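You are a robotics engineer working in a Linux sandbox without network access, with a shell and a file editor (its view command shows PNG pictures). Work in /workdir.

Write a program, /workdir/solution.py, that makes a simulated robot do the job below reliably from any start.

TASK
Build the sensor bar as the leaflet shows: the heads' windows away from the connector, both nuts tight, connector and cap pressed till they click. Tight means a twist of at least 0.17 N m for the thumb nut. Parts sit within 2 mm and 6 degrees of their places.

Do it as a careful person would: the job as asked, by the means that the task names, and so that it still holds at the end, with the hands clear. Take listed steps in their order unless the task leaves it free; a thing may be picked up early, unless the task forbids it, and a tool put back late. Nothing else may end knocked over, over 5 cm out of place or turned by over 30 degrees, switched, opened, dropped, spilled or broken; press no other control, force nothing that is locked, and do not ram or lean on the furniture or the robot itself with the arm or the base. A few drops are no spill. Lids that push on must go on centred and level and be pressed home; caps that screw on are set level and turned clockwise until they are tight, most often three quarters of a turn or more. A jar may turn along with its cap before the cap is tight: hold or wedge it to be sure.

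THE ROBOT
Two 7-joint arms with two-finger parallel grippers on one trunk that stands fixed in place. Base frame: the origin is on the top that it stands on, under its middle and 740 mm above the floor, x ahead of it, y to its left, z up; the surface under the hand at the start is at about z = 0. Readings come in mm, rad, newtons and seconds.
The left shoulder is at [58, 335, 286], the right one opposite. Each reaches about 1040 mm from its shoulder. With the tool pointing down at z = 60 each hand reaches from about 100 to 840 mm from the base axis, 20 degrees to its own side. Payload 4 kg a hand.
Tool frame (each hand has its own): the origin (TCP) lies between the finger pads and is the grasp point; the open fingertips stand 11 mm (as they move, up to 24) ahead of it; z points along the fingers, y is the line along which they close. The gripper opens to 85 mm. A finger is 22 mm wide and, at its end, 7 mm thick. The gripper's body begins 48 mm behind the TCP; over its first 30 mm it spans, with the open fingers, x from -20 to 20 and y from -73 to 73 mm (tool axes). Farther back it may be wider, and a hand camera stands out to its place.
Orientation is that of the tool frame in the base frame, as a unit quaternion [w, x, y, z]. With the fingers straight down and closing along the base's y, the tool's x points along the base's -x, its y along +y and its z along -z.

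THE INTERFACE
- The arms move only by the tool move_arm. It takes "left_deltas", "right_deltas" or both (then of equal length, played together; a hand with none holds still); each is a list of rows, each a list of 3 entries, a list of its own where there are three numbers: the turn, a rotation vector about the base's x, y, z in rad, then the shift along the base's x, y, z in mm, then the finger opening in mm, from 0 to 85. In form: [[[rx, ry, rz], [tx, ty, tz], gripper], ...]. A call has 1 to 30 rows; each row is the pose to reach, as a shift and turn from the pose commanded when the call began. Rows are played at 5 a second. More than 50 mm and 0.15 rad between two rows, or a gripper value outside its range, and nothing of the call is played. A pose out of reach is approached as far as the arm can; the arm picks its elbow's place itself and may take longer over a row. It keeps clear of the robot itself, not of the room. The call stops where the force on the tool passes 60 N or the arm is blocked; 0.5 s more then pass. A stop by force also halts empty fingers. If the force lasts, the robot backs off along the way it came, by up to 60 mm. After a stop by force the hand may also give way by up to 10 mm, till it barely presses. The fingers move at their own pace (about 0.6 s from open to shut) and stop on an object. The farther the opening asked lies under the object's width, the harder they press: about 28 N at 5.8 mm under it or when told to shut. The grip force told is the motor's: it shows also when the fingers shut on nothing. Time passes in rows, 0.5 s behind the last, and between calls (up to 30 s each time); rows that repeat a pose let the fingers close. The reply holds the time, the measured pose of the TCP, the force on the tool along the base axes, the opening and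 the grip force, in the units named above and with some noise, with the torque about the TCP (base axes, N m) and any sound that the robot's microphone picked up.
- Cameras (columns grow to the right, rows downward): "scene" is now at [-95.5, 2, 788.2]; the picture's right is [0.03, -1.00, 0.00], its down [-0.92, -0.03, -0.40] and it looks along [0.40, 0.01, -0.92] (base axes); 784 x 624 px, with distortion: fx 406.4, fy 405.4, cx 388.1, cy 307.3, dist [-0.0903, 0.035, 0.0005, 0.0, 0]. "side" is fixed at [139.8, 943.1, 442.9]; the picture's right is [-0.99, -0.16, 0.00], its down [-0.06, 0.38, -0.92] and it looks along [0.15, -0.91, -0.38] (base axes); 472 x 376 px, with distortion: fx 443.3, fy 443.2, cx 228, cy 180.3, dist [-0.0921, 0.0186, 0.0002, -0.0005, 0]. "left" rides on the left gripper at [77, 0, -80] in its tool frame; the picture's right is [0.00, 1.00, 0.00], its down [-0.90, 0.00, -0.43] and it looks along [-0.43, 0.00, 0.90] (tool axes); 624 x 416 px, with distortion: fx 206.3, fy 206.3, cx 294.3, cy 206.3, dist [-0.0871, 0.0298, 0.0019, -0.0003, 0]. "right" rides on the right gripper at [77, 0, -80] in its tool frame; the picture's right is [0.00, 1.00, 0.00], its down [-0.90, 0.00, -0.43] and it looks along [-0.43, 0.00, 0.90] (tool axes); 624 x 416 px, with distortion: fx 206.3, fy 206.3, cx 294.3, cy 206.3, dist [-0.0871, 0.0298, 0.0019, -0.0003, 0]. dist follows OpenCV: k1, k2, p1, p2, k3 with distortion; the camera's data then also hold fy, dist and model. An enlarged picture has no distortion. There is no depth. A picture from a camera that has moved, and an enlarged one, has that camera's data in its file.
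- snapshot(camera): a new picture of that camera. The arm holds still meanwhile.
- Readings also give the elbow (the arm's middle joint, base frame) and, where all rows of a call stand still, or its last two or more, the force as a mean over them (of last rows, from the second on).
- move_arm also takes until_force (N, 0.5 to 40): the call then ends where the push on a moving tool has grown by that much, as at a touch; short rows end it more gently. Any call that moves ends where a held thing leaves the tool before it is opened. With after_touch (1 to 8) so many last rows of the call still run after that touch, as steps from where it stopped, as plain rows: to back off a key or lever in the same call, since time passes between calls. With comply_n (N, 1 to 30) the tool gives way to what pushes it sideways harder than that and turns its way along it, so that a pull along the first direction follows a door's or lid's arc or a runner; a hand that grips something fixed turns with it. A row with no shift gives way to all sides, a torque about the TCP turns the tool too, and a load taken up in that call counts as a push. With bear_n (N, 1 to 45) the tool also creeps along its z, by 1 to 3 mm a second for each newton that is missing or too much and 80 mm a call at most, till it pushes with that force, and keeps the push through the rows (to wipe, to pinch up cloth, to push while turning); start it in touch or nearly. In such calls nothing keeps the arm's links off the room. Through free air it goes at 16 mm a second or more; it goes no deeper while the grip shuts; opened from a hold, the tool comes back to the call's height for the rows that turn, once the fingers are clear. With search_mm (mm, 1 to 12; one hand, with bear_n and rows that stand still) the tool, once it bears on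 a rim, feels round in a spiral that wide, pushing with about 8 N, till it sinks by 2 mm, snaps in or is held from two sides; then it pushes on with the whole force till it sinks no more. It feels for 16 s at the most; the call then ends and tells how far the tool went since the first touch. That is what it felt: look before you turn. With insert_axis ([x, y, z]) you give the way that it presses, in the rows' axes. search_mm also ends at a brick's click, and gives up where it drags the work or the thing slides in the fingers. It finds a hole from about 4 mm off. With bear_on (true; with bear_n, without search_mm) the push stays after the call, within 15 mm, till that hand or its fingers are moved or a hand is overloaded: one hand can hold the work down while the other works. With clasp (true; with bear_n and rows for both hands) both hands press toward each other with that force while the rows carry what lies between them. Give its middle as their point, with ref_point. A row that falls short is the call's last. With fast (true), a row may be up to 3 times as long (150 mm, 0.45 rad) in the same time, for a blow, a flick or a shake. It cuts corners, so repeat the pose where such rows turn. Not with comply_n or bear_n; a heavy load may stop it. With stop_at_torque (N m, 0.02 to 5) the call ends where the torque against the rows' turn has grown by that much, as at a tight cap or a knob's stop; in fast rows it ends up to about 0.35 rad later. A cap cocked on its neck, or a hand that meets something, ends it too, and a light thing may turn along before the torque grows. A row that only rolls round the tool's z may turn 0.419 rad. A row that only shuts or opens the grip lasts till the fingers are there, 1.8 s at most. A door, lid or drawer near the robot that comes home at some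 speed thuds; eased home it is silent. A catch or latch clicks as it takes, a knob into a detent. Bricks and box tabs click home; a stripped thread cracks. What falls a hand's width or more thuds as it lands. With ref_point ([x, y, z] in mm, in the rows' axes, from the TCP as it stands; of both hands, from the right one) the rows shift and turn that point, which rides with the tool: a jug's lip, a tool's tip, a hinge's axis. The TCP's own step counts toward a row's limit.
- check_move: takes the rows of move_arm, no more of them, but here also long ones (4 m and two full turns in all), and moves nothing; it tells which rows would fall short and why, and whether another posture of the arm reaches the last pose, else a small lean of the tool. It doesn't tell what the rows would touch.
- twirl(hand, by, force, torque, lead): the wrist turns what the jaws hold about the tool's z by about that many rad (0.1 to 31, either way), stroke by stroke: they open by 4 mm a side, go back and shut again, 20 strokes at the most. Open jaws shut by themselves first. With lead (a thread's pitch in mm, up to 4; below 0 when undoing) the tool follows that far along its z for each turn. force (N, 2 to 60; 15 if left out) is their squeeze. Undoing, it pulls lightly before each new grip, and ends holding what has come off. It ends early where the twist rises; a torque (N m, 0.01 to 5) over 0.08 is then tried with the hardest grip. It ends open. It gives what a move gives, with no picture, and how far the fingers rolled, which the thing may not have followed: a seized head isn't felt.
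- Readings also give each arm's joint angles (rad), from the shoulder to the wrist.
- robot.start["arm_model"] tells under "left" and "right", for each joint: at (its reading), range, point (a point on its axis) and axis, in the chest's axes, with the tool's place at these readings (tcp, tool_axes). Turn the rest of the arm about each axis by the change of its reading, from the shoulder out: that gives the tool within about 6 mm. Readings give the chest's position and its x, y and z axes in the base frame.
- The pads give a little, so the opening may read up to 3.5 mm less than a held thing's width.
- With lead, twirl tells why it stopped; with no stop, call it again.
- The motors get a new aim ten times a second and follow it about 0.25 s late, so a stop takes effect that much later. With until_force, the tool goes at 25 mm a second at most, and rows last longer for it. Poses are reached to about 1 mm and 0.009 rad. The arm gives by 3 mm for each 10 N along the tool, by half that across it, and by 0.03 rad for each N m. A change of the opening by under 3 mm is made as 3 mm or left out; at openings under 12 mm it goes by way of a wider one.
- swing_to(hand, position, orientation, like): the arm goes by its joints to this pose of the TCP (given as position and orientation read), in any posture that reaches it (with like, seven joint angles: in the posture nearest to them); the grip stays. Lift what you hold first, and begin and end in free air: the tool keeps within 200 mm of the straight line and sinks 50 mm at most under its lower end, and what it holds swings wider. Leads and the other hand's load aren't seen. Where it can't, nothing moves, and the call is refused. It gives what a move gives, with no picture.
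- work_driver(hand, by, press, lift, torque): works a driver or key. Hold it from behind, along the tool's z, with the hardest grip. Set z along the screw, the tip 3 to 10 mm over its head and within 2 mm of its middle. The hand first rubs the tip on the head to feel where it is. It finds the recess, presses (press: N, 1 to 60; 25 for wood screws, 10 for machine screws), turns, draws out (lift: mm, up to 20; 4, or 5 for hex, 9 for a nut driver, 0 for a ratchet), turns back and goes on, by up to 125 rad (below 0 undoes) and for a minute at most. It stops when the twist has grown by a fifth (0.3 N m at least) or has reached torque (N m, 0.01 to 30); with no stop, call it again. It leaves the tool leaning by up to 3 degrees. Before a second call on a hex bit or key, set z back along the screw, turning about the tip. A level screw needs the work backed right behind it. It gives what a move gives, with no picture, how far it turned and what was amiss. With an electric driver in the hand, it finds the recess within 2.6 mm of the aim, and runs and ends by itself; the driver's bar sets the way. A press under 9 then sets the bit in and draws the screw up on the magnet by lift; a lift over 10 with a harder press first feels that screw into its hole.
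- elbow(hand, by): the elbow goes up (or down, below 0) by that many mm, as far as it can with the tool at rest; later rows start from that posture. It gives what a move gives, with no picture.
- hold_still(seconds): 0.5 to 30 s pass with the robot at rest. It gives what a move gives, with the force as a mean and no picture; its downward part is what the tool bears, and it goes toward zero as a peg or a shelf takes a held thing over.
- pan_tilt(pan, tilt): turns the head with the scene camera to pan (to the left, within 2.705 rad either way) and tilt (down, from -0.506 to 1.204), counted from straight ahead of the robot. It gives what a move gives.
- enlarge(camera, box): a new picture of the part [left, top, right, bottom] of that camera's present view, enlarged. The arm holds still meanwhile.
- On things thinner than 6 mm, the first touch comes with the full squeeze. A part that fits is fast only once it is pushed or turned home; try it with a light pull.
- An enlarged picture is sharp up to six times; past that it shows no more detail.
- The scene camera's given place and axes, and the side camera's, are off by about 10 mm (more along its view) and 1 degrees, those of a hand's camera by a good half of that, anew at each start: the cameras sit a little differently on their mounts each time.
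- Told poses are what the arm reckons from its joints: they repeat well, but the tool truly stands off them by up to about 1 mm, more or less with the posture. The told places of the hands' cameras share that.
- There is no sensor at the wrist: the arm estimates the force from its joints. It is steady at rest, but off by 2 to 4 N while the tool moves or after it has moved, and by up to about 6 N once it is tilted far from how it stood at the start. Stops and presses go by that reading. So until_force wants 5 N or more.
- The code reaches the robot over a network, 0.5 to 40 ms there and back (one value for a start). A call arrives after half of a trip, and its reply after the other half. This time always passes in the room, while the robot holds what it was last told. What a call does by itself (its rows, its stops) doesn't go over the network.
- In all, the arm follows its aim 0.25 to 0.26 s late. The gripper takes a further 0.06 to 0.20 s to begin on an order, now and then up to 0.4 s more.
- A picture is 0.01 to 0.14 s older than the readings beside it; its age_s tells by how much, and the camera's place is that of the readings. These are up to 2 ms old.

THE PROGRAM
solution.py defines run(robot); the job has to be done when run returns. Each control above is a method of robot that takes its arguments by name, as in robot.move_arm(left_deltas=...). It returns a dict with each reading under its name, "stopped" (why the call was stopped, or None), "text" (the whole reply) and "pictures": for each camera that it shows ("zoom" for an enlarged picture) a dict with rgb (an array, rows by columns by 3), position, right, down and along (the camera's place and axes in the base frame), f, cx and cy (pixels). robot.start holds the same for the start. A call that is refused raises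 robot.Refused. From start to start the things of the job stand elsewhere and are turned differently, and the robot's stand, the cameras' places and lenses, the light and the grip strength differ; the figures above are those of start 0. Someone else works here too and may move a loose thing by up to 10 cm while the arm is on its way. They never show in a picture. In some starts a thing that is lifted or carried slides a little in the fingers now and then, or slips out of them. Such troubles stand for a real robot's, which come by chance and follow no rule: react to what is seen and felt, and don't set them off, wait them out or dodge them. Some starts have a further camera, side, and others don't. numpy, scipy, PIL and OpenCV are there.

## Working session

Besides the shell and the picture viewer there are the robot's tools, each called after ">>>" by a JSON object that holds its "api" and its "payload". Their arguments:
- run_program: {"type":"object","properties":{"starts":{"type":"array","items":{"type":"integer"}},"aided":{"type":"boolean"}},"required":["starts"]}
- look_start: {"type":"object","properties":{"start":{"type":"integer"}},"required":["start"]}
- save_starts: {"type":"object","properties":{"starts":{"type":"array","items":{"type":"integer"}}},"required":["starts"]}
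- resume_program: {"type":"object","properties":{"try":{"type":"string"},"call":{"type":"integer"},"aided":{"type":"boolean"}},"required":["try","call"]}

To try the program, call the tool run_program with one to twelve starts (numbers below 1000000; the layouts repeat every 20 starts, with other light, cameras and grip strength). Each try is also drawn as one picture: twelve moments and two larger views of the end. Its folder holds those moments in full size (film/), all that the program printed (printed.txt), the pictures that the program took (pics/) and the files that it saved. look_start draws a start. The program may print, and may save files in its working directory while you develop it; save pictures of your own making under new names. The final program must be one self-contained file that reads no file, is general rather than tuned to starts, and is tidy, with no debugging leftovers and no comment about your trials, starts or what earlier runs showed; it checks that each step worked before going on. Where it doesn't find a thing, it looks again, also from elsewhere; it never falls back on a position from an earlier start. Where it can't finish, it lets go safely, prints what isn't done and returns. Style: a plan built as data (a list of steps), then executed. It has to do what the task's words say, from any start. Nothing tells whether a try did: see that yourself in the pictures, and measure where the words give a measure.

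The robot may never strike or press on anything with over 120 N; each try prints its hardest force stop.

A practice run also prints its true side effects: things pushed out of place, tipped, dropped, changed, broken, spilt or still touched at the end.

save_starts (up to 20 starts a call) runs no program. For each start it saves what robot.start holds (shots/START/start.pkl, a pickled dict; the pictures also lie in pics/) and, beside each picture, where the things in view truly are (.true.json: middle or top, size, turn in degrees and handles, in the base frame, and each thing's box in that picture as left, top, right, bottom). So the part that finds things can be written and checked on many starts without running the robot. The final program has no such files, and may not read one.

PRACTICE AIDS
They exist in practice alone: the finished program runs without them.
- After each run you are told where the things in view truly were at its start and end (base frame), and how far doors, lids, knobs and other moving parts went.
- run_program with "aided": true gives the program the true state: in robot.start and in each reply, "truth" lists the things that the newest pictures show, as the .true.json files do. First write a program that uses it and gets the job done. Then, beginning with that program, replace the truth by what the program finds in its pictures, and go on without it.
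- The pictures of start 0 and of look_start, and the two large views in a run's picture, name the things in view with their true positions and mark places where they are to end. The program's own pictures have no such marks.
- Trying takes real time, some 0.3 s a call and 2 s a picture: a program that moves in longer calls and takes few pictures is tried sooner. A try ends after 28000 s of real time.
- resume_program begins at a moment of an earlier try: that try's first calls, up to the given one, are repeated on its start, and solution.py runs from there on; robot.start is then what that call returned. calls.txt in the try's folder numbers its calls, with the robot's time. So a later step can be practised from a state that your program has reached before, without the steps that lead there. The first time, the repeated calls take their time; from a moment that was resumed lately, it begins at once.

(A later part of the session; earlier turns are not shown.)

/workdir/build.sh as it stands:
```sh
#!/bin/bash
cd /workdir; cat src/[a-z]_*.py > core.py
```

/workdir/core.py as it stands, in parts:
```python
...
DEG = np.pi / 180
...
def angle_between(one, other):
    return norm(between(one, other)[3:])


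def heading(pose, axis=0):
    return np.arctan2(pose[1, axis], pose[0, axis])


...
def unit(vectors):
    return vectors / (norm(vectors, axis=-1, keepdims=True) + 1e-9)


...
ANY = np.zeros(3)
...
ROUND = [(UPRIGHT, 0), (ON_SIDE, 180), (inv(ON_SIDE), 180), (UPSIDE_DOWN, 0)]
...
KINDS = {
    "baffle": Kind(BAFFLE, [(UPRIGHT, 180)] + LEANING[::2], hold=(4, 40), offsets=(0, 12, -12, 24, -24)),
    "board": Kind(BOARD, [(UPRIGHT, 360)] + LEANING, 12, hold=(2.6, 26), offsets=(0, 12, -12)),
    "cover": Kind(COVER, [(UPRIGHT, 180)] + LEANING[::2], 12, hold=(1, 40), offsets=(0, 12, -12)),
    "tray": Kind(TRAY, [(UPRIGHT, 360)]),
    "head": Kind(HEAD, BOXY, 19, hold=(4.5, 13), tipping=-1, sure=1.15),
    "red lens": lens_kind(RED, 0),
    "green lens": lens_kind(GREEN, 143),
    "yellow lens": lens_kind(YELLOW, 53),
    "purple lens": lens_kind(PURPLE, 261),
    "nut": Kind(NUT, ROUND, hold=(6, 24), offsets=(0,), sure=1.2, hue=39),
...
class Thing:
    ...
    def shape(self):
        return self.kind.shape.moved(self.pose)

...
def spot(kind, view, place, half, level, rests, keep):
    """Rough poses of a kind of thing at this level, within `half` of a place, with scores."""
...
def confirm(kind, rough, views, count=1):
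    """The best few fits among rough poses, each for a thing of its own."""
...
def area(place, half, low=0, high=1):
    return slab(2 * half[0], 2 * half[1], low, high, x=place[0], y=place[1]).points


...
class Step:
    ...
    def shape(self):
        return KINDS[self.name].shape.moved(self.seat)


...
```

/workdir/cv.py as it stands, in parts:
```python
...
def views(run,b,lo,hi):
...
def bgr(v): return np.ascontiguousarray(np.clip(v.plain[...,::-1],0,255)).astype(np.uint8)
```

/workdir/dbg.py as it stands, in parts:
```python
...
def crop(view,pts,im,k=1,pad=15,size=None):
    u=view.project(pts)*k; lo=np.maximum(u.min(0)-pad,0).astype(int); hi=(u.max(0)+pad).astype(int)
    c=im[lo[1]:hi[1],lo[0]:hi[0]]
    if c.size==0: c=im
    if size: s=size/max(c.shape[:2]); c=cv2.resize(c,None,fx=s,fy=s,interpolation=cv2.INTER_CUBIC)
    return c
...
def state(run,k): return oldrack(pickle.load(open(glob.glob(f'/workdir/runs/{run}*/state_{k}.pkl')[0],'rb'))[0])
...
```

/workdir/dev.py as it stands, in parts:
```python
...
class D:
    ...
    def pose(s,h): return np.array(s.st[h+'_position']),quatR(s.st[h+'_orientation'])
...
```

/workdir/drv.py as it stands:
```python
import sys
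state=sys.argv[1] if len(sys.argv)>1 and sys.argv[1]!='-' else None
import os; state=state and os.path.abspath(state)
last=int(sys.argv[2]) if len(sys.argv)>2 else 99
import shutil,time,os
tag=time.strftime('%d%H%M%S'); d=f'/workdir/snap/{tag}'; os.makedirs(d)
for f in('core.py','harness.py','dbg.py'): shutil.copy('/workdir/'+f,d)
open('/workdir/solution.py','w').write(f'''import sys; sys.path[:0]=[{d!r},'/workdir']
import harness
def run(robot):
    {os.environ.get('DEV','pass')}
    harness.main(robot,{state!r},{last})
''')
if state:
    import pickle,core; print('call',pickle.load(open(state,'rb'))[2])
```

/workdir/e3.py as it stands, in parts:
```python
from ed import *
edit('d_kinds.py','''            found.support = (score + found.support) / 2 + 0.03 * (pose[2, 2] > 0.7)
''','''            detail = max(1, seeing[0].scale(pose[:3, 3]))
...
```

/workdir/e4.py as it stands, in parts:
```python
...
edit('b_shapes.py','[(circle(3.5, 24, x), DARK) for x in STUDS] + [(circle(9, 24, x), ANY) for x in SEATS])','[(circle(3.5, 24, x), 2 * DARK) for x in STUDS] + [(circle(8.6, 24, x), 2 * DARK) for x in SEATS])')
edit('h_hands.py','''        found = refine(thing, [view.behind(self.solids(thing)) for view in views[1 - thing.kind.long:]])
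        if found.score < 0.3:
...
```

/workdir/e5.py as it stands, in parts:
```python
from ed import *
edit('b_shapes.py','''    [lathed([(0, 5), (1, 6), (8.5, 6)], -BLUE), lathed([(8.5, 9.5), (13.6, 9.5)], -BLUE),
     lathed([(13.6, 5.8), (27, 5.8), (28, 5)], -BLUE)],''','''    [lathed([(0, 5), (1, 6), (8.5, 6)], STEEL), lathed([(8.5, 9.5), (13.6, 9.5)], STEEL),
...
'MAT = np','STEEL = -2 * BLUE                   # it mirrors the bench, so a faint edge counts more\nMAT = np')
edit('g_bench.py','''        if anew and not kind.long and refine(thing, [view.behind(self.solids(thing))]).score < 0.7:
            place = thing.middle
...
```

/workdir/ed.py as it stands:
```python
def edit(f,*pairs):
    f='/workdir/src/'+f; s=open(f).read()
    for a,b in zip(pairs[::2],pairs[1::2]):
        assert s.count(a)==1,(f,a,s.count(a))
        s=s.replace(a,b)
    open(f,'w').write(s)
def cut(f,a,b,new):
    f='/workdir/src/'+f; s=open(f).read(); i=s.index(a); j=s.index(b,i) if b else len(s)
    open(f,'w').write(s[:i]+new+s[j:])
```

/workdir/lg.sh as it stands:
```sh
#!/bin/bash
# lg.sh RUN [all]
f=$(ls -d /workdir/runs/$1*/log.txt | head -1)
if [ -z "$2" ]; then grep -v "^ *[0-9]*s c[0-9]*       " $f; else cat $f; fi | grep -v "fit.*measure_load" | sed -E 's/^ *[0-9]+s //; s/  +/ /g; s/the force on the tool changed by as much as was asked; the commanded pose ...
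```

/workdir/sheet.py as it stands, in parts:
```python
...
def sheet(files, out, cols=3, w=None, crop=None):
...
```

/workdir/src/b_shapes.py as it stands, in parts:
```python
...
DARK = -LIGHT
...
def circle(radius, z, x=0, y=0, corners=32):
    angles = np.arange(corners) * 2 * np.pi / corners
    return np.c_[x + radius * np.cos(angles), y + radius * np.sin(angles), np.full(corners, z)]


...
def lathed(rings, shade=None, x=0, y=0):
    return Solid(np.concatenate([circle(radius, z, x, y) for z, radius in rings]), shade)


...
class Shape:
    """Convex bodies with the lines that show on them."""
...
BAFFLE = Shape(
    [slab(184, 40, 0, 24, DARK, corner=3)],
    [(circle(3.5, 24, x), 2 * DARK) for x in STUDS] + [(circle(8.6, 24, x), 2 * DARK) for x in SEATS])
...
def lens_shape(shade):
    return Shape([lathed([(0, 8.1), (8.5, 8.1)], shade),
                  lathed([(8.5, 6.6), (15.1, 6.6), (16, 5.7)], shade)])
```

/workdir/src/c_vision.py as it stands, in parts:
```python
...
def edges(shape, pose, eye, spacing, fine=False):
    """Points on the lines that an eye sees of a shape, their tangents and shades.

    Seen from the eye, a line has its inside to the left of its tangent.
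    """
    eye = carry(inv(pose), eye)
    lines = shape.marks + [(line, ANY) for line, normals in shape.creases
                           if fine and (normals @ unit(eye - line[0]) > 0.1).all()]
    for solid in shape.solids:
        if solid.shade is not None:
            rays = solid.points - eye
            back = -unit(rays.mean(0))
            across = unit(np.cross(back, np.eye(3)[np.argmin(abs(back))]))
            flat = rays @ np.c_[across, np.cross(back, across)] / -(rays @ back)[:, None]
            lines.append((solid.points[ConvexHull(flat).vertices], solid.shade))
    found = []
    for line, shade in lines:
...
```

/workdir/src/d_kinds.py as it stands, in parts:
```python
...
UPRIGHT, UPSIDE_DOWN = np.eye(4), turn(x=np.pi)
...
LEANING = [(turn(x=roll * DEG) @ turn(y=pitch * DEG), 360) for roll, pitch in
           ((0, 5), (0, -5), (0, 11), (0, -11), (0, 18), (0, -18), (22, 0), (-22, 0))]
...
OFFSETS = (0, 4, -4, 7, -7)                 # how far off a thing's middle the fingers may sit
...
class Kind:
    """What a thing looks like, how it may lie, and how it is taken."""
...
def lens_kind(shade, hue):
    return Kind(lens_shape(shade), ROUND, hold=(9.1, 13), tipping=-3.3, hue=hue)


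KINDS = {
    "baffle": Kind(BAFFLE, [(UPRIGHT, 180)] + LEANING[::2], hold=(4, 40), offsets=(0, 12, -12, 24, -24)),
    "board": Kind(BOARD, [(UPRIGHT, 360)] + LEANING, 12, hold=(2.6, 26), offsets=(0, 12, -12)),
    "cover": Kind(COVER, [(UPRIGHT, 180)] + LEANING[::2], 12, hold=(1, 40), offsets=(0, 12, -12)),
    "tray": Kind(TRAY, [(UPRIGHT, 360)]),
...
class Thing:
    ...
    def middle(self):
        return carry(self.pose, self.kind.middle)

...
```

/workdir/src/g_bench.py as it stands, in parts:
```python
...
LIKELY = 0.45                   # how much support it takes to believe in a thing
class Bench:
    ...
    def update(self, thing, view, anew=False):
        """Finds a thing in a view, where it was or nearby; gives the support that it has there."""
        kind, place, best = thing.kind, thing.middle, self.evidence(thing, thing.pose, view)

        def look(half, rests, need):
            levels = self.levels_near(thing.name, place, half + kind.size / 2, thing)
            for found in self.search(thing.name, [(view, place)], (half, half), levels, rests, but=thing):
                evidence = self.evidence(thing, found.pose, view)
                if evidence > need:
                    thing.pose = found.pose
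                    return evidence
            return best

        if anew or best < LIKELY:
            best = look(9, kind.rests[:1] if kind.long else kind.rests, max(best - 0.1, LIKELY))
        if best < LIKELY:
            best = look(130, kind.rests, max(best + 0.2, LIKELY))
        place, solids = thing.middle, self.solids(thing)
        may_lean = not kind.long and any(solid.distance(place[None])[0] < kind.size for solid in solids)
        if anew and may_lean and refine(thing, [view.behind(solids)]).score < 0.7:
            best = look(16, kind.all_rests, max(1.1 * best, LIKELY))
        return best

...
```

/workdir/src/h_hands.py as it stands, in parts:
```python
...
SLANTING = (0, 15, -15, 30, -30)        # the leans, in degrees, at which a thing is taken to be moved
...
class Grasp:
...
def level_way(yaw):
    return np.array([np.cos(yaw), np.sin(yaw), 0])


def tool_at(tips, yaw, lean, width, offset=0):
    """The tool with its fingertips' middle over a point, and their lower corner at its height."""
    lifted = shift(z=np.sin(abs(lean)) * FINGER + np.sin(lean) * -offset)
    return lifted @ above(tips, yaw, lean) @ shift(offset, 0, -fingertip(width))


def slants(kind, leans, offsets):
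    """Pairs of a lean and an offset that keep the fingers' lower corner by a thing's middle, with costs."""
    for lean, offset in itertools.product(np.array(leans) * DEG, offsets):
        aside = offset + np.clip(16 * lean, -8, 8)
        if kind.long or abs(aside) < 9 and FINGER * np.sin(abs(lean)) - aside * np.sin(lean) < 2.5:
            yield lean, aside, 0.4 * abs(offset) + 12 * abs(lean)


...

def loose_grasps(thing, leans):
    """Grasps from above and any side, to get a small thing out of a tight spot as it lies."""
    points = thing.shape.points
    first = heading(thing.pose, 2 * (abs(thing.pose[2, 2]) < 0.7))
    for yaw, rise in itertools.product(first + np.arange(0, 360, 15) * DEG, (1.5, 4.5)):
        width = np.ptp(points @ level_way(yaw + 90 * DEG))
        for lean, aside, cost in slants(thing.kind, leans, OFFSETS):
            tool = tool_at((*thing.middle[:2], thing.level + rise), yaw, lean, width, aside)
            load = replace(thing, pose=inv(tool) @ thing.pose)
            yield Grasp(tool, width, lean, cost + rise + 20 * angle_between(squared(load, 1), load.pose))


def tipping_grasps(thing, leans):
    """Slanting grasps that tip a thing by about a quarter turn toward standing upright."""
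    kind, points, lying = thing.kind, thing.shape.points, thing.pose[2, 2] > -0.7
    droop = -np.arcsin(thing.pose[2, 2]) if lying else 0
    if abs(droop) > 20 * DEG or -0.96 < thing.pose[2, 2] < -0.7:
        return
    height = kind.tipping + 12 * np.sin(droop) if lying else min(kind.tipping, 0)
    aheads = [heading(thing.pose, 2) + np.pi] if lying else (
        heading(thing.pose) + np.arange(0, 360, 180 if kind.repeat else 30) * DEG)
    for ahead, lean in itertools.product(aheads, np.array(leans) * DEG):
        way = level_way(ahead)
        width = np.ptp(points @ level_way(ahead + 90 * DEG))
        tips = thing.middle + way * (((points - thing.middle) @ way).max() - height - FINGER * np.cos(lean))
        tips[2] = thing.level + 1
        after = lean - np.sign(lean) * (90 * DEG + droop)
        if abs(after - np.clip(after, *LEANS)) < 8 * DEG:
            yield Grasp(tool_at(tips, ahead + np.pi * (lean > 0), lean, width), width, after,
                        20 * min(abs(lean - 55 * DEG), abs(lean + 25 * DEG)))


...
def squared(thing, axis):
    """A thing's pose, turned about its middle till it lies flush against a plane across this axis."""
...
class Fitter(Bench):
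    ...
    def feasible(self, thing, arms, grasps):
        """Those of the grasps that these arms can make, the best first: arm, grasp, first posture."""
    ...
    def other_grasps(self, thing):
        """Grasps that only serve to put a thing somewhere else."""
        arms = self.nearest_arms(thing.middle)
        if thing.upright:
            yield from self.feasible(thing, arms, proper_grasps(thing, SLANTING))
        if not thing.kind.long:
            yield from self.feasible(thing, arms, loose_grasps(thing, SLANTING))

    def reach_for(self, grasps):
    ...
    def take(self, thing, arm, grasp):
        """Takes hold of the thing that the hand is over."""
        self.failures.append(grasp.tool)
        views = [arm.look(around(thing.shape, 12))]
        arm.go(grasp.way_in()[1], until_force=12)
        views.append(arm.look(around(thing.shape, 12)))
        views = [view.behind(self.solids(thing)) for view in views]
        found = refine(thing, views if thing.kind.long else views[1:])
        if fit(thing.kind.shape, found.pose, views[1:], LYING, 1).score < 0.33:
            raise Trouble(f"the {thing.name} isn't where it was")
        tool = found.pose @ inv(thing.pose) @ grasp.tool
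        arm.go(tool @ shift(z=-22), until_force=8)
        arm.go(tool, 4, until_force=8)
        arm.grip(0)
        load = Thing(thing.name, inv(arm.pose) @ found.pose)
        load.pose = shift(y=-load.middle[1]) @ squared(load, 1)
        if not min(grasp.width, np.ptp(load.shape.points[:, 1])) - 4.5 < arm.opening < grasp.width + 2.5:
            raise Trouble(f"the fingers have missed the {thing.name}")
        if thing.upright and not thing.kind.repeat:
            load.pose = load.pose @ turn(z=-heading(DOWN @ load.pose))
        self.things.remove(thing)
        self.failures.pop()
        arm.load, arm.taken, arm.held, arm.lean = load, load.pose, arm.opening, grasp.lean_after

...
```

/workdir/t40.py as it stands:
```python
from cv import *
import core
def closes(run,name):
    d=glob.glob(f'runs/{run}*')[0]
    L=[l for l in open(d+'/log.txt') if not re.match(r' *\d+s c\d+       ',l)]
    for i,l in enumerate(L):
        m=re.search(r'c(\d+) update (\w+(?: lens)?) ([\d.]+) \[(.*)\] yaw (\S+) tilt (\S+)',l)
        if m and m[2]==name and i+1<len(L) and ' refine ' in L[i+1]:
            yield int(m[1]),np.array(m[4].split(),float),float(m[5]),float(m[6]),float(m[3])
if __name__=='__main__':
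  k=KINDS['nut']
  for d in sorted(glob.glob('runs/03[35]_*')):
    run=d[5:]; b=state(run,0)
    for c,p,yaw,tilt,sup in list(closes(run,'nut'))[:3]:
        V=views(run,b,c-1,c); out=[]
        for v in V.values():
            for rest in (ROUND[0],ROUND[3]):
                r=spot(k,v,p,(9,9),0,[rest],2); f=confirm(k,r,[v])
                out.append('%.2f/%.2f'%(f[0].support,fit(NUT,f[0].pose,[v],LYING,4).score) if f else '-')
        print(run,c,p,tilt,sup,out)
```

```bash
cd /workdir && export OMP_NUM_THREADS=1 OPENBLAS_NUM_THREADS=1 && python3 - <<'EOF'
from ed import *
edit('b_shapes.py','''    return Shape([lathed([(0, 8.1), (8.5, 8.1)], shade),
                  lathed([(8.5, 6.6), (15.1, 6.6), (16, 5.7)], shade)])
''','''    return Shape([lathed([(0, 8.1), (8.5, 8.1)], shade), lathed([(8.5, 6.6), (15.1, 6.6), (16, 5.7)], shade)],
                 [(circle(4.7, 16), 2 * DARK)], [(circle(8.1, 8.5), np.zeros((0, 3)))])
''')
EOF
./build.sh; cat > t56.py <<'EOF'
from t40 import *
ims=[]; U=[]
for d in sorted(glob.glob('runs/03[58]_*')+glob.glob('runs/040*')):
  run=d[5:]; b=state(run,0) if glob.glob(d+'/state_0.pkl') else state(run,10)
  for name in ('red lens','green lens','yellow lens','purple lens'):
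    k=KINDS[name]; old=replace(k,shape=Shape(k.shape.solids)); seen=[]
    for c,p,yaw,tilt,sup in list(closes(run,name))[:6]:
        if any(norm(p-q)<10 for q in seen) or p[2]>30: continue
        seen.append(p); v=views(run,b,c,c).get(c)
        if v is None: continue
        out=[]; lv=0 if p[2] in (0,8.1,16) else 12
        for kk in (old,k):
            for rests in (ROUND[:1],ROUND[1:3],ROUND[3:]):
                f=confirm(kk,spot(kk,v,p,(12,12),lv,rests,2),[v]); out.append(f[0].support if f else 0)
        if tilt>1: print(run,name,c,p,tilt,np.array(out)); ims.append(crop(v,area(p,(20,20),0,20),bgr(v),size=220))
        else: U.append(out)
U=np.array(U); print(len(U),U.mean(0),U.min(0),U.max(0),(U[:,0]-U[:,1:3].max(1)).min(),(U[:,3]-U[:,4:].max(1)).min())
sheet(ims,'v/s.png',6)
EOF
python3 t56.py
```

```text
035_start335 green lens 591 [376.96  32.86   8.1 ] 90.0 [0.44 0.73 0.43 0.6  0.64 0.  ]
035_start335 green lens 613 [ 128.28 -133.66    8.1 ] 90.0 [0.53 1.05 0.53 0.54 1.13 0.5 ]
038_start401 red lens 551 [380.52  85.35  16.  ] 180.0 [0.74 0.57 1.12 1.16 0.5  1.3 ]
038_start401 red lens 575 [448.56 207.21   8.1 ] 90.0 [0.   0.91 0.54 0.   0.96 0.58]
038_start401 yellow lens 723 [ 337.25 -224.73    8.1 ] 90.0 [0.46 0.94 0.55 0.46 0.62 0.66]
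038_start412 green lens 809 [331.02  43.53  23.1 ] 90.0 [0.   0.52 0.   0.   0.   0.  ]
040_start401 yellow lens 723 [ 337.28 -225.72    8.1 ] 90.0 [0.45 1.18 0.46 0.   1.4  0.6 ]
040_start401 yellow lens 744 [ 313.36 -339.32    8.1 ] 90.0 [0.59 1.24 0.59 0.69 1.45 0.61]
040_start401 yellow lens 769 [ 479.15 -452.86    8.1 ] 90.0 [0.44 1.   0.56 0.51 0.62 0.62]
040_start401 purple lens 845 [ 424.49 -129.42    8.1 ] 90.0 [0.42 0.95 0.   0.59 0.82 0.  ]
040_start401 purple lens 855 [ 350.11 -190.62    8.1 ] 90.0 [0.   0.9  0.   0.   1.13 0.  ]
040_start401 purple lens 879 [ 473.7  -349.26    8.1 ] 90.0 [0.64 1.12 0.55 0.42 1.28 0.57]
55 [1.14 0.64 0.65 1.83 0.63 0.68] [0.97 0.57 0.58 1.57 0.   0.  ] [1.23 0.9  0.79 2.01 0.97 0.85] 0.3008933938509145 0.857151061828031
```

View /workdir/v/s.png

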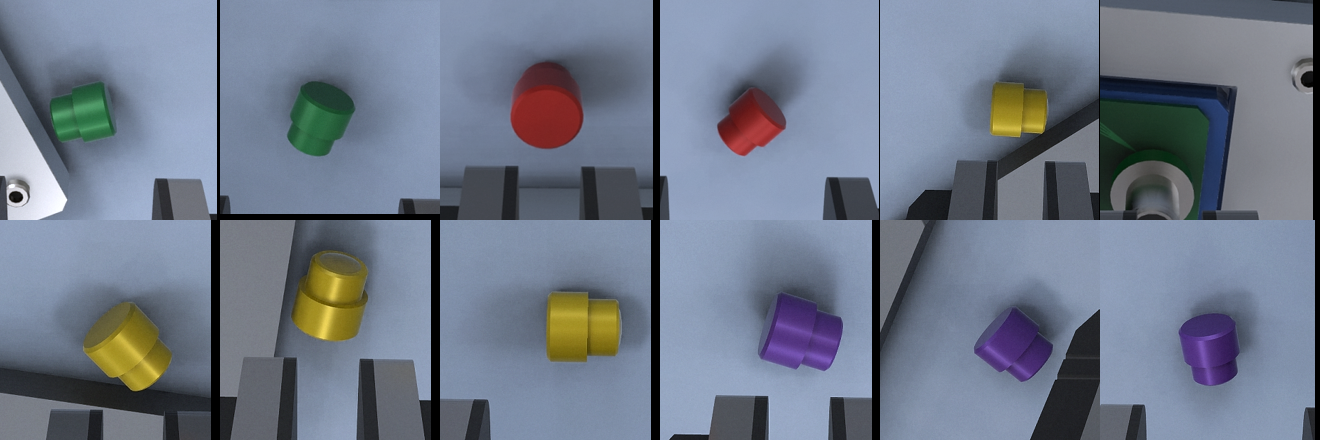

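```bash
cd /workdir && export OMP_NUM_THREADS=1 OPENBLAS_NUM_THREADS=1 && python3 - <<'EOF'
from ed import *
edit('c_vision.py','''    lines = shape.marks + [(line, ANY) for line, normals in shape.creases
                           if fine and (normals @ unit(eye - line[0]) > 0.1).all()]
''','''    lines = [(line, shade) for line, shade in shape.marks if abs(unit(eye - line[0])[2]) > 0.35]
    lines += [(line, ANY) for line, normals in shape.creases
              if fine and (normals @ unit(eye - line[0]) > 0.1).all()]
''')
EOF
./build.sh; cat > t56.py <<'EOF'
from t40 import *
ims=[]; U=[]; Z=np.zeros((0,3))
for d in sorted(glob.glob('runs/03[58]_*')+glob.glob('runs/040*')):
  run=d[5:]; b=state(run,0) if glob.glob(d+'/state_0.pkl') else state(run,10)
  for name in ('red lens','green lens','yellow lens','purple lens'):
    k=KINDS[name]; S=k.shape; seen=[]
    ks=[replace(k,shape=s) for s in (Shape(S.solids),Shape(S.solids,S.marks),S,Shape(S.solids,S.marks,S.creases+[(circle(8.1,0),Z)]))]
    for c,p,yaw,tilt,sup in list(closes(run,name))[:6]:
        if any(norm(p-q)<10 for q in seen) or p[2]>30: continue
        seen.append(p); v=views(run,b,c,c).get(c)
        if v is None or tilt<1 and len(U)>24: continue
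        out=[]; lv=0 if p[2] in (0,8.1,16) else 12
        for kk in ks:
            for rests in (ROUND[:1],ROUND[1:3],ROUND[3:]):
                f=confirm(kk,spot(kk,v,p,(12,12),lv,rests,2),[v]); out.append(f[0].support if f else 0)
        if tilt>1: print(name[:3],c,tilt,*np.array(out).reshape(-1,3))
        else: U.append(out)
U=np.array(U); print(len(U),*U.mean(0).reshape(-1,3),'\n',*U.min(0).reshape(-1,3),'\n',*U.max(0).reshape(-1,3))
EOF
python3 t56.py
```

```text
gre 591 90.0 [0.44 0.73 0.43] [0.49 0.73 0.43] [0.6 0.5 0. ] [0.64 0.74 0.54]
gre 613 90.0 [0.53 1.05 0.53] [0.47 1.05 0.53] [0.54 1.13 0.5 ] [0.48 1.36 0.6 ]
red 551 180.0 [0.74 0.57 1.12] [0.73 0.57 1.12] [1.16 0.5  1.3 ] [1.35 0.69 1.96]
red 575 90.0 [0.   0.91 0.54] [0.   0.91 0.54] [0.   0.96 0.58] [0.   1.14 0.61]
yel 723 90.0 [0.46 0.94 0.55] [0.   0.94 0.55] [0.46 0.85 0.66] [0.48 1.18 0.88]
gre 809 90.0 [0.   0.52 0.  ] [0.   0.52 0.  ] [0. 0. 0.] [0.  0.5 0. ]
yel 723 90.0 [0.45 1.18 0.46] [0.   1.18 0.46] [0.  1.4 0.6] [0.   1.77 0.63]
yel 744 90.0 [0.59 1.24 0.59] [0.49 1.23 0.59] [0.69 1.45 0.61] [0.8  1.73 0.86]
yel 769 90.0 [0.44 1.   0.56] [0.42 1.   0.56] [0.51 0.62 0.62] [0.59 0.73 0.9 ]
pur 845 90.0 [0.42 0.95 0.  ] [0.5  0.95 0.  ] [0.59 0.82 0.  ] [0.69 1.03 0.57]
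pur 855 90.0 [0.  0.9 0. ] [0.  0.9 0. ] [0.   1.13 0.  ] [0.49 1.28 0.51]
pur 879 90.0 [0.64 1.12 0.55] [0.51 1.12 0.55] [0.42 1.28 0.57] [0.56 1.6  0.65]
25 [1.14 0.63 0.65] [1.41 0.56 0.65] [1.84 0.62 0.65] [2.13 0.67 0.98] 
 [1.08 0.59 0.59] [1.14 0.   0.59] [1.67 0.   0.  ] [1.93 0.   0.  ] 
 [1.23 0.9  0.79] [1.61 0.9  0.79] [2.01 0.97 0.83] [2.33 1.36 1.24]
```

```bash
cd /workdir && export OMP_NUM_THREADS=1 OPENBLAS_NUM_THREADS=1 && for n in cover baffle board connector cap; do echo $n; for r in runs/03[358]*; do grep -h -A1 "update $n" $r/log.txt | grep "refine" | sed -E 's/.*score ([0-9.]+) sup ([0-9.]+).*/\1\/\2/'; done | sort | tr '\n' ' '; echo; done
```

```text
cover
0.67/0.70 0.67/0.71 0.67/0.71 0.69/0.74 0.69/0.74 0.85/0.71 0.86/0.72 0.89/0.73 0.89/0.75 0.89/0.78 0.91/0.71 0.92/0.75 0.92/0.75 0.94/0.80 0.94/1.01 0.95/0.74 0.95/0.77 0.95/0.80 0.95/1.01 0.96/0.82 0.98/0.78 0.98/0.85 0.99/0.80 0.99/0.87 0.99/1.06 
baffle
0.20/0.19 0.23/0.22 0.23/0.22 0.23/0.22 0.30/0.30 0.36/0.35 0.36/0.37 0.37/0.36 0.39/0.40 0.39/0.41 0.41/0.40 0.41/0.43 0.41/0.43 0.45/0.46 0.45/0.48 0.54/0.61 0.55/0.64 0.58/0.53 0.58/0.58 0.60/0.59 0.60/0.64 0.60/0.64 0.61/0.65 0.61/0.66 0.61/0.66 0.62/0.67 0.63/0.68 0.64/0.67 0.66/0.64 0.67/0.71 0.70/0.64 0.71/0.68 0.73/0.73 0.75/0.74 0.75/0.75 0.75/0.76 0.76/0.77 0.81/0.90 0.83/0.81 0.84/0.88 0.86/0.86 0.86/0.89 0.89/0.93 0.90/0.89 0.91/0.86 0.93/0.91 0.96/0.89 
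board
0.53/0.54 0.60/0.69 0.63/0.90 0.65/0.86 0.65/0.92 0.67/0.78 0.67/0.90 0.67/0.91 0.72/0.96 0.74/1.00 0.75/1.00 0.75/1.00 0.77/1.11 0.77/1.12 0.78/0.90 0.79/1.06 0.79/1.07 0.80/1.09 0.81/1.08 0.81/1.10 0.82/1.14 0.83/1.22 0.83/1.23 0.84/1.25 0.85/1.26 0.86/1.29 0.87/1.30 
connector
 556s c248    fit 108 refine score 0.04 sup -0.19 [ 1.02  0.13 -0.01] [-0.   -0.   -1.39]  566s c283    fit 114 refine score 0.01 sup -0.25 [ 0.5   0.62 -0.  ] [0.   0.   1.98]  590s c271    fit 109 refine score 0.11 sup -0.03 [-1.94  1.38 -0.01] [-0.   -0.   -1.54]  591s c291    fit 131 refine score 0.11 sup -0.08 [-0.42 -1.24  0.01] [ 0.    0.   -0.37]  602s c262    fit 120 refine score 0.05 sup -0.14 [ 3.11  1.19 -0.01] [ -0.    -0.   -13.95]  657s c316    fit 120 refine score 0.08 sup -0.12 [-0.43  0.09 -0.  ] [ 0.    0.   -1.53]  676s c330    fit 125 refine score 0.11 sup -0.06 [ 0.26  0.46 -0.  ] [ 0.   -0.    0.93]  691s c312    fit 131 refine score 0.08 sup -0.13 [-1.35 -0.32  0.01] [ 0.   -0.    3.52]  869s c334    fit 144 refine score 0.13 sup -0.03 [ 0.06 -1.18 -0.01] [ 0.    0.   -0.15]  894s c347    fit 149 refine score 0.07 sup -0.15 [ 1.04 -2.34  0.  ] [ 0.    0.01 -9.4 ] 0.16/0.03 0.18/0.11 0.20/0.18 0.26/0.21 0.37/0.44 0.39/0.47 0.41/0.51 0.41/0.52 0.42/0.53 0.43/0.55 0.44/0.56 0.45/0.59 0.45/0.60 0.46/0.58 0.46/0.58 0.46/0.61 0.46/0.61 0.46/0.61 0.46/0.62 0.47/0.62 0.47/0.63 0.48/0.64 0.48/0.65 0.49/0.69 0.50/0.70 0.50/0.70 0.50/0.76 0.51/0.70 0.51/0.71 0.52/0.72 0.52/0.72 0.53/0.73 0.54/0.77 0.54/0.78 0.55/0.76 0.55/0.79 0.55/0.81 0.55/0.81 0.55/0.86 0.60/0.86 0.60/0.91 0.61/0.86 0.62/0.94 0.62/0.96 0.63/0.96 0.63/0.97 0.64/0.99 0.64/0.99 0.65/1.00 0.66/1.03 0.68/1.07 0.68/1.07 0.68/1.07 0.68/1.07 0.68/1.08 0.69/1.10 0.70/1.10 0.71/1.12 0.71/1.13 0.73/1.17 1057s c413    fit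 167 refine score 0.09 sup -0.11 [-1.69 -0.8   0.01] [ 0.   -0.    1.97] 1082s c428    fit 172 refine score 0.08 sup -0.16 [ 1.31 -4.72 -0.03] [ 0.  -0.  -5.8] 1355s c449    fit 192 refine score 0.08 sup -0.12 [-2.06 -0.53  0.02] [ 0.   -0.    5.14] 
cap
0.86/0.98 0.91/1.05 0.94/1.09 0.94/1.09 0.95/1.10 0.96/1.11 0.96/1.11 0.96/1.11 0.97/1.12 0.97/1.12 0.97/1.13 0.98/1.13 0.98/1.13 0.98/1.13 0.98/1.13 0.98/1.14 
```

```bash
cd /workdir && export OMP_NUM_THREADS=1 OPENBLAS_NUM_THREADS=1 && python3 - <<'EOF'
from ed import *
edit('b_shapes.py','[(circle(4.7, 16), 2 * DARK)], [(circle(8.1, 8.5), np.zeros((0, 3)))])','[(circle(4.7, 16), 2 * DARK)])')
cut('h_hands.py','def loose_grasps','def tipping_grasps','''def loose_grasps(thing, leans):
    """Grasps from above and any side, to get a thing out of a tight spot however it lies."""
    kind, points = thing.kind, thing.shape.points
    first = heading(thing.pose, 2 * (abs(thing.pose[2, 2]) < 0.7))
    for yaw, rise in itertools.product(first + np.arange(0, 360, 180 if kind.long else 15) * DEG, (1.5, 4.5)):
        width = np.ptp(points @ level_way(yaw + 90 * DEG))
        for lean, aside, cost in slants(kind, leans, np.multiply(OFFSETS, 5 if kind.long else 1)):
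            tool = tool_at((*thing.middle[:2], thing.level + rise), yaw, lean, width, aside)
            load = replace(thing, pose=inv(tool) @ thing.pose)
            yield Grasp(tool, width, lean, cost + rise + 20 * angle_between(squared(load, 1), load.pose))


''')
edit('h_hands.py','''        if not thing.kind.long:
            yield from self.feasible(thing, arms, loose_grasps(thing, SLANTING))
''','''        yield from self.feasible(thing, arms, loose_grasps(thing, SLANTING))
''',
'min(grasp.width, np.ptp(load.shape.points[:, 1])) - 4.5','min(thing.kind.hold[1], np.ptp(load.shape.points[:, 1])) - 4.5')
edit('g_bench.py','''            best = look(9, kind.rests[:1] if kind.long else kind.rests, max(best - 0.1, LIKELY))
''','''            flat = kind.long and thing.pose[2, 2] > np.cos(3 * DEG)
            best = look(9, kind.rests[:1] if flat else kind.rests, max(best - 0.1, LIKELY))
''')
edit('d_kinds.py','''    "baffle": Kind(BAFFLE, [(UPRIGHT, 180)] + LEANING[::2], hold=(4, 40), offsets=(0, 12, -12, 24, -24)),
''','''    "baffle": Kind(BAFFLE, [(UPRIGHT, 180)] + LEANING[::2], hold=(4, 40), offsets=(0, 12, -12, 24, -24), sure=0.62),
''','hold=(1, 40), offsets=(0, 12, -12)),','hold=(1, 40), offsets=(0, 12, -12), sure=0.62),',
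'hold=(9.1, 13), tipping=-3.3, hue=hue','hold=(9.1, 13), tipping=-3.3, sure=0.8, hue=hue')
EOF
./build.sh; DEV="harness.droptest(robot,0.9,['nut','cap'])" python3 drv.py runs/040_start401/state_t962.pkl
```

```text
call 962
```

>>> {"api": "resume_program", "payload": {"try": "040_start401", "call": 962}}

```text
start 401: the program ran to its end; ended at 2642 s after 329 calls; force stops 0; side effects: none; picture: runs/041_start401/film.png
truly, at the start (base frame, mm): circuit board middle [317.0, 358.0, 17.0], turned -110.0 degrees; light baffle middle [507.0, 415.0, 12.0], turned -166.0 degrees; cover plate middle [243.0, 389.0, 16.0], turned -110.0 degrees; sensor head middle [180.0, -170.0, 24.0], turned -98.0 degrees; red lens middle [397.0, -53.0, 8.0], turned -117.0 degrees; sensor head middle [173.0, -219.0, 24.0], turned -98.0 degrees; green lens middle [169.0, -77.0, 8.0], turned 89.0 degrees; sensor head middle [165.0, -269.0, 24.0], turned -98.0 degrees; yellow lens middle [469.0, -350.0, 8.0], turned -18.0 degrees; sensor head middle [158.0, -318.0, 24.0], turned -98.0 degrees; purple lens middle [328.0, -436.0, 8.0], turned -130.0 degrees; thumb nut middle [213.0, 92.0, 7.0], turned -139.0 degrees; thumb nut middle [435.0, 57.0, 7.0], turned 10.0 degrees; round connector middle [415.0, -1.0, 10.0], turned -125.0 degrees; connector cap middle [447.0, -240.0, 7.0], turned -8.0 degrees; leaflet middle [598.0, -63.0, 133.0], turned -98.0 degrees
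truly, at the end (base frame, mm): circuit board middle [315.0, 50.0, 24.0], turned -90.0 degrees; light baffle middle [315.0, 65.0, 33.0], turned -90.0 degrees; cover plate middle [315.0, 65.0, 49.0], turned -90.0 degrees; red lens middle [315.0, 119.0, 48.0], turned 17.0 degrees; green lens middle [315.0, 83.0, 48.0], turned 25.0 degrees; yellow lens middle [315.0, 47.0, 48.0], turned -55.0 degrees; purple lens middle [315.0, 11.0, 48.0], turned -28.0 degrees; thumb nut middle [315.0, 147.0, 60.0], turned 2.0 degrees; thumb nut middle [315.0, -17.0, 60.0], turned 16.0 degrees; round connector middle [315.0, -45.0, 26.0], turned 146.0 degrees; connector cap middle [315.0, -45.0, 37.0], turned 4.0 degrees
drop nut [293. 130. 108.]
Trouble with the nut: the nut has slipped out of the fingers.
drop cap [ 397. -142.   62.]
Trouble with the cap: the cap has slipped out of the fingers.
The sensor bar is built.
```

```bash
cd /workdir; export OMP_NUM_THREADS=1 OPENBLAS_NUM_THREADS=1; DEV="harness.droptest(robot,0.7)" python3 drv.py runs/038_start417/state_t153.pkl
```

```text
call 153
```

>>> {"api": "resume_program", "payload": {"try": "038_start417", "call": 153}}

```text
start 417: the program ran to its end; ended at 3302 s after 1232 calls; force stops 0; side effects: none; picture: runs/042_start417/film.png
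truly, at the start (base frame, mm): circuit board middle [279.0, 330.0, 17.0], turned -92.0 degrees; light baffle middle [534.0, 328.0, 12.0], turned -90.0 degrees; cover plate middle [200.0, 337.0, 16.0], turned -92.0 degrees; sensor head middle [268.0, -180.0, 24.0], turned -99.0 degrees; red lens middle [451.0, -362.0, 8.0], turned -35.0 degrees; sensor head middle [260.0, -229.0, 24.0], turned -99.0 degrees; green lens middle [380.0, 83.0, 8.0], turned -177.0 degrees; sensor head middle [252.0, -278.0, 24.0], turned -99.0 degrees; yellow lens middle [174.0, -380.0, 8.0], turned -84.0 degrees; sensor head middle [244.0, -328.0, 24.0], turned -99.0 degrees; purple lens middle [479.0, -303.0, 8.0], turned -130.0 degrees; thumb nut middle [395.0, 136.0, 7.0], turned 117.0 degrees; thumb nut middle [306.0, -425.0, 7.0], turned 47.0 degrees; round connector middle [220.0, -89.0, 10.0], turned -92.0 degrees; connector cap middle [390.0, -82.0, 7.0], turned 1.0 degrees; leaflet middle [597.0, -1.0, 133.0], turned -96.0 degrees
truly, at the end (base frame, mm): circuit board middle [315.0, 50.0, 24.0], turned -90.0 degrees; light baffle middle [315.0, 65.0, 33.0], turned -90.0 degrees; cover plate middle [315.0, 65.0, 49.0], turned -90.0 degrees; sensor head middle [315.0, 7.0, 31.0], turned -90.0 degrees; red lens middle [315.0, 119.0, 48.0], turned 150.0 degrees; sensor head middle [315.0, 79.0, 31.0], turned -90.0 degrees; green lens middle [314.0, 83.0, 48.0], turned 42.0 degrees; sensor head middle [315.0, 43.0, 31.0], turned -90.0 degrees; yellow lens middle [315.0, 47.0, 48.0], turned -168.0 degrees; sensor head middle [314.0, 115.0, 31.0], turned -90.0 degrees; purple lens middle [315.0, 11.0, 48.0], turned -35.0 degrees; thumb nut middle [315.0, 147.0, 60.0], turned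 -165.0 degrees; thumb nut middle [315.0, -17.0, 60.0], turned 87.0 degrees; round connector middle [315.0, -45.0, 26.0], turned 166.0 degrees; connector cap middle [315.0, -45.0, 37.0], turned -122.0 degrees
drop head [328. -20. 108.]
Trouble with the head: the head has slipped out of the fingers.
drop baffle [447. 137.  78.]
Trouble with the baffle: the baffle has slipped out of the fingers.
drop red lens [385.  46. 100.]
Trouble with the red lens: the red lens has slipped out of the fingers.
drop green lens [341.  81.  97.]
Trouble with the green lens: the green lens has slipped out of the fingers.
drop yellow lens [ 154. -139.   74.]
Trouble with the yellow lens: the yellow lens has slipped out of the fingers.
drop purple lens [361. -31. 113.]
Trouble with the purple lens: the purple lens has slipped out of the fingers.
drop nut [373. 137. 105.]
Trouble with the nut: the nut has slipped out of the fingers.
drop nut [324. -31. 106.]
Trouble with the nut: the nut has slipped out of the fingers.
Trouble with the nut: the right arm finds no free way.
drop cap [355. -58. 111.]
Trouble with the cap: the cap has slipped out of the fingers.
The sensor bar is built.
```

```bash
cd /workdir; export OMP_NUM_THREADS=1 OPENBLAS_NUM_THREADS=1; DEV="harness.droptest(robot,0.7)" python3 drv.py runs/038_start406/state_t243.pkl
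```

```text
call 243
```

>>> {"api": "resume_program", "payload": {"try": "038_start406", "call": 243}}

```text
start 406: the program ran to its end; ended at 3615 s after 1416 calls; force stops 0; side effects: none; picture: runs/043_start406/film.png
truly, at the start (base frame, mm): circuit board middle [353.0, 322.0, 17.0], turned -84.0 degrees; light baffle middle [161.0, 200.0, 12.0], turned 77.0 degrees; cover plate middle [273.0, 318.0, 16.0], turned -84.0 degrees; sensor head middle [254.0, -202.0, 24.0], turned -87.0 degrees; red lens middle [451.0, -16.0, 8.0], turned -169.0 degrees; sensor head middle [257.0, -252.0, 24.0], turned -87.0 degrees; green lens middle [258.0, -31.0, 8.0], turned 119.0 degrees; sensor head middle [260.0, -302.0, 24.0], turned -87.0 degrees; yellow lens middle [438.0, -164.0, 8.0], turned -127.0 degrees; sensor head middle [263.0, -352.0, 24.0], turned -87.0 degrees; purple lens middle [164.0, -207.0, 8.0], turned -166.0 degrees; thumb nut middle [157.0, -71.0, 7.0], turned -71.0 degrees; thumb nut middle [240.0, -78.0, 7.0], turned -145.0 degrees; round connector middle [393.0, -36.0, 10.0], turned -55.0 degrees; connector cap middle [361.0, -419.0, 7.0], turned 121.0 degrees; leaflet middle [616.0, -26.0, 133.0], turned -78.0 degrees
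truly, at the end (base frame, mm): circuit board middle [315.0, 51.0, 24.0], turned -90.0 degrees; light baffle middle [315.0, 66.0, 33.0], turned -90.0 degrees; cover plate middle [481.0, 334.0, 4.0], turned -90.0 degrees; sensor head middle [314.0, 7.0, 31.0], turned -90.0 degrees; red lens middle [314.0, 119.0, 48.0], turned -68.0 degrees; sensor head middle [315.0, 43.0, 31.0], turned -90.0 degrees; green lens middle [314.0, 83.0, 48.0], turned -123.0 degrees; sensor head middle [314.0, 79.0, 31.0], turned -90.0 degrees; yellow lens middle [314.0, 47.0, 48.0], turned 169.0 degrees; sensor head middle [314.0, 116.0, 31.0], turned -90.0 degrees; purple lens middle [314.0, 11.0, 48.0], turned -12.0 degrees; thumb nut middle [157.0, -71.0, 7.0], turned -71.0 degrees; thumb nut middle [240.0, -78.0, 7.0], turned -145.0 degrees; round connector middle [315.0, -44.0, 26.0], turned -26.0 degrees; connector cap middle [361.0, -419.0, 7.0], turned 121.0 degrees
drop head [317.  34. 108.]
Trouble with the head: the head has slipped out of the fingers.
Trouble with the head: the fingers have missed the head.
drop head [314. -14. 108.]
Trouble with the head: the head has slipped out of the fingers.
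Trouble with the head: the left arm finds no free way.
drop baffle [228. 165. 109.]
Trouble with the baffle: the baffle has slipped out of the fingers.
drop red lens [341. 102.  99.]
Trouble with the red lens: the red lens has slipped out of the fingers.
drop green lens [297.  34.  98.]
Trouble with the green lens: the green lens has slipped out of the fingers.
drop cover [357. 177. 105.]
Trouble with the cover: the cover has slipped out of the fingers.
Trouble with the cover: the cover doesn't go in.
Trouble with the cover: the purple lens isn't seen in its place.
Trouble with the cover: the cover doesn't go in.
Trouble with the cover: the cover doesn't go in.
Trouble with the cover: the cover doesn't go in.
Trouble with the cover: the cover doesn't go in.
Trouble with the cover: the cover doesn't go in.
Giving up: the cover has failed 8 times.
Not fitted: cover, nut, nut, cap.
```

```bash
cd /workdir; W=150 ./lg.sh 043 all | grep -v "fit .*\(evidence\|measure_bar\)\|update\|swing_to" | awk '/DROP cover/{p=1} p' | head -90
```

```text
c1044 DROP cover [356.63 177.16 104.8 ]
c1045 move_arm right [365.5 154.9 102.9] F [ 1.5 1.5 -0.7] op 53.6 t 2442.9 
c1046 move_arm right [365.4 155. 102.8] F [ 1.4 1.6 -0.8] op 0.0 t 2444.6 
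c1046 !! line_up the cover has slipped out of the fingers
c1046 !! put_in the cover has slipped out of the fingers
c1046 TROUBLE cover the cover has slipped out of the fingers
c1046 == saved t1046
c1046 RECOVER True
c1047 move_arm right [365.4 155. 102.8] F [ 1.4 1.5 -0.8] op 8.0 t 2445.7 
c1048 move_arm right {'until_force': 15} [365.4 154.6 129.8] F [-0.3 0.3 -1.3] op 8.0 t 2447.5 
c1048 STEP 11 cover
c1055 search cover [399.32 176.34 8.02] yaw -94.8 tilt 5.0; [398.72 176.05 20.02] yaw 84.6 tilt 5.0
c1058 search cover [400.04 176.99 11.79] yaw -94.5 tilt 13.9
c1058 fit 397 refine score 0.56 sup 0.51 [-1.77 -0.44 -0.11] [0.03 0.01 0.49]
c1058 fit 398 refine score 0.78 sup 0.69 [ 2.3 0.71 -8.02] [-0.71 4.7 -0.5 ]
c1061 search cover [400.97 176.53 14.18] yaw -95.0 tilt 22.9
c1061 fit 402 refine score 0.54 sup 0.50 [ 0.23 -0.81 -0.08] [0.02 0. 0.4 ]
c1061 fit 403 refine score 0.77 sup 0.71 [ 4.48 2.8 -19.49] [ 0.01 -12.4 -0.66]
c1082 search cover [399.56 176.89 7.5 ] yaw -95.2 tilt 11.6; [400.14 177.46 27.04] yaw -95.0 tilt 30.4; [396.4 141.96 9.07] yaw -95.1 tilt 11.7
c1090 search cover [399.31 175.75 4.31] yaw 85.9 tilt 2.7
c1090 fit 407 refine score 0.71 sup 0.62 [-0.83 -0.12 0.21] [ 0.06 0.04 -0.64]
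c1090 fit 408 refine score 0.79 sup 0.69 [-2.94 -0.26 -5.69] [ 2.11 11.82 0.25]
c1091 move_arm left [430.5 231.5 178.9] F [0. 0.3 0.9] op 50.4 t 2602.7 
c1094 move_arm left {'until_force': 12} [400.1 173.1 63.5] F [0.4 0.2 0.4] op 50.4 t 2609.0 
c1095 fit 409 refine score 0.70 sup 0.94 [-0.06 0.34 0.55] [-0.14 0.05 -0.98]
c1095 fit 410 refine score 0.71 sup 0.94 [-0.22 -0.03 0.57] [0.18 2.41 0.12]
c1096 move_arm left {'until_force': 8} [399.7 173.9 50.8] F [-0.1 -0.6 -0.6] op 50.4 t 2610.7 
c1097 move_arm left {'until_force': 8} [399.8 174.9 28.6] F [-0.6 0. 1.2] op 50.4 t 2612.6 
c1098 move_arm left [399.8 174.8 28.7] F [-0.2 -0.2 1.1] op 40.0 t 2613.8 
c1098 take cover left [399.62 174.69 27.8 ] yaw 85.9 tilt 177.3 w 40.0 op 50.0 cost -8.3
c1099 move_arm left [400.4 174.8 44.1] F [ 0.2 -0.1 -1.2] op 40.0 t 2615.1 
c1100 move_arm left [400. 174.7 62.5] F [ 0. -0.6 -2.9] op 40.0 t 2616.2 
c1104 measure_load [ 0.12 -0.21 -22.39] yaw 179.7 tilt 1.6
c1105 move_arm left {'until_force': 8} [314.6 66.4 94.9] F [ 0.5 -1. -0.6] op 40.0 t 2622.3 
c1107 measure_load [ 0.25 0.35 -21.39] yaw -179.9 tilt 0.8
c1108 move_arm left [314.4 65. 94.3] F [-0.3 -0.6 -1.7] op 40.0 t 2623.9 
c1110 measure_load [ 0.27 0.33 -20.91] yaw -179.9 tilt 0.9
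c1111 move_arm left [313.5 64.9 93.8] F [ 0.2 -0.7 -1.4] op 40.0 t 2625.6 
c1112 move_arm left {'until_force': 8} [313.5 66.1 85. ] F [ 0.1 -0.2 -0.6] op 40.0 t 2626.9 
c1113 move_arm left {'until_force': 8} [314.3 65.3 74. ] F [ 0.5 -0.4 0.2] op 40.0 t 2629.3 stopped in row 9 (left hand): TOUCH 
c1114 move_arm left {'bear_n': 10, 'search_mm': 2} [314.1 65.7 71.2] F [0.9 3.2 6.8] op 40.0 t 2646.4 
c1115 move_arm left [313.8 65.5 71.2] F [0.3 2.8 2.3] op 40.0 t 2647.3 
c1116 move_arm left [311.6 64.5 96. ] F [ 0.2 -0.2 -1.8] op 40.0 t 2648.7 
c1117 move_arm left [312.1 64.6 110.8] F [ 0.3 -0.5 -2.1] op 40.0 t 2649.9 
c1118 move_arm left [312. 64.9 102.5] F [ 0. 0.2 -0.9] op 40.0 t 2650.9 
c1121 measure_load [ 0.82 0.39 -20.98] yaw -179.6 tilt 0.8
c1122 move_arm left {'until_force': 8} [314.3 65.9 93.3] F [-0.5 0.2 -1.5] op 40.0 t 2659.6 
c1124 measure_load [ 0.78 0.29 -21.38] yaw -179.7 tilt 1.1
c1125 move_arm left [313.9 66. 94.1] F [ 0.2 -0.4 -1.2] op 40.0 t 2661.3 
c1126 move_arm left {'until_force': 8} [314. 66.1 86. ] F [-0.4 -0.5 -2. ] op 40.0 t 2662.7 
c1127 move_arm left {'until_force': 8} [314.3 65.4 71.5] F [-1.4 0.4 0.4] op 40.0 t 2665.3 stopped in row 10 (left hand): TOUCH 
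c1128 move_arm left {'bear_n': 10, 'search_mm': 2} [313.8 65.2 71.2] F [ 5.8 -2.9 4.9] op 40.0 t 2682.4 
c1129 move_arm left [312.9 65.6 71.3] F [ 5.3 -2.5 3.2] op 40.0 t 2683.3 
c1130 move_arm left [308.9 68.6 94.3] F [ 0.5 -0.3 -2.5] op 40.0 t 2684.7 
c1131 move_arm left [313.9 65.6 96.9] F [ 0.5 -0.5 -1.6] op 40.0 t 2685.6 
c1132 move_arm left [314.2 65.7 112.1] F [-0.3 -0.8 -2.6] op 40.0 t 2686.9 
c1133 move_arm left [314.2 65.7 102.5] F [ 0.1 -0.3 -1.4] op 40.0 t 2687.9 
c1136 measure_load [ 0.85 0.26 -20.99] yaw -179.6 tilt 1.3
c1137 move_arm left {'until_force': 8} [315. 65.8 92.9] F [-0.1 1. -1.4] op 40.0 t 2692.8 
c1139 measure_load [ 0.88 -0.33 -20.48] yaw 179.9 tilt 1.0
c1140 move_arm left [316.2 66. 92.8] F [ 0.7 -0.7 -2. ] op 40.0 t 2698.7 
c1142 measure_load [ 0.5 -0.19 -20.11] yaw -179.9 tilt 1.4
c1143 move_arm left [315.6 66.5 92. ] F [ 0.7 -0.5 -2.4] op 40.0 t 2704.5 
c1144 move_arm left {'until_force': 8} [315. 65.6 83.9] F [ 0. -0.2 -1.1] op 40.0 t 2705.6 
c1145 move_arm left {'until_force': 8} [314.8 65.5 73.5] F [1.1 0.1 0. ] op 40.0 t 2707.8 stopped in row 8 (left hand): TOUCH 
c1146 move_arm left {'bear_n': 10, 'search_mm': 2} [312.3 65.8 71.6] F [8.3 0.8 6.5] op 40.0 t 2724.9 
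c1147 move_arm left [311.7 65.8 72.4] F [7.4 1.8 4.1] op 40.0 t 2725.9 
c1148 move_arm left [309. 66.6 92.8] F [-0.4 -1. -2. ] op 40.0 t 2727.2 
c1149 move_arm left [315. 65.4 95.3] F [-0.5 -0.7 -2.2] op 40.0 t 2728.2 
c1149 !! put_in the cover doesn't go in
c1149 TROUBLE cover the cover doesn't go in
c1149 == saved t1149
c1149 RECOVER True
c1150 move_arm left [315.3 66. 110.6] F [-0.1 -1.4 -2.6] op 40.0 t 2730.1 
c1151 move_arm left [315.6 65.5 102.4] F [ 0.1 -0.5 -1.5] op 40.0 t 2731.2 
c1155 measure_load [ 0.64 0.38 -20.61] yaw 179.6 tilt 1.2
c1156 move_arm left {'until_force': 8} [479.3 335.6 34.9] F [-0.4 0.4 -1.5] op 40.0 t 2738.8 
c1157 move_arm left {'until_force': 5} [479.8 335.6 24.3] F [ 0.6 -0.2 -2.4] op 40.0 t 2740.7 
c1158 move_arm left [480.1 335.3 24.3] F [-0.4 0.2 -1.3] op 49.6 t 2741.9 
c1159 move_arm left [478.7 335.2 54.6] F [-0.1 0. -0.6] op 49.6 t 2743.4 
c1160 move_arm left [479.5 335. 114.2] F [-0.4 -1.1 0.1] op 49.6 t 2744.5 
c1161 move_arm left [479. 335. 113.8] F [ 0.4 -0.5 -0.4] op 57.6 t 2745.7 
c1162 move_arm left {'until_force': 15} [479.1 335.2 131. ] F [-0.2 0.8 -1. ] op 57.6 t 2747.1 
c1165 fit 576 sits score 0.23 sup 0.19 [-2.01 1.41 0.26] [ 1.63 2.24 -0.62]
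c1165 sits purple lens False
c1168 fit 578 sits score 0.14 sup 0.03 [-0.31 0.86 -0.13] [-0.35 0.48 0.23]
c1168 sits purple lens False
c1168 inspect purple lens False
c1168 == saved t1168
c1168 RECOVER True
```

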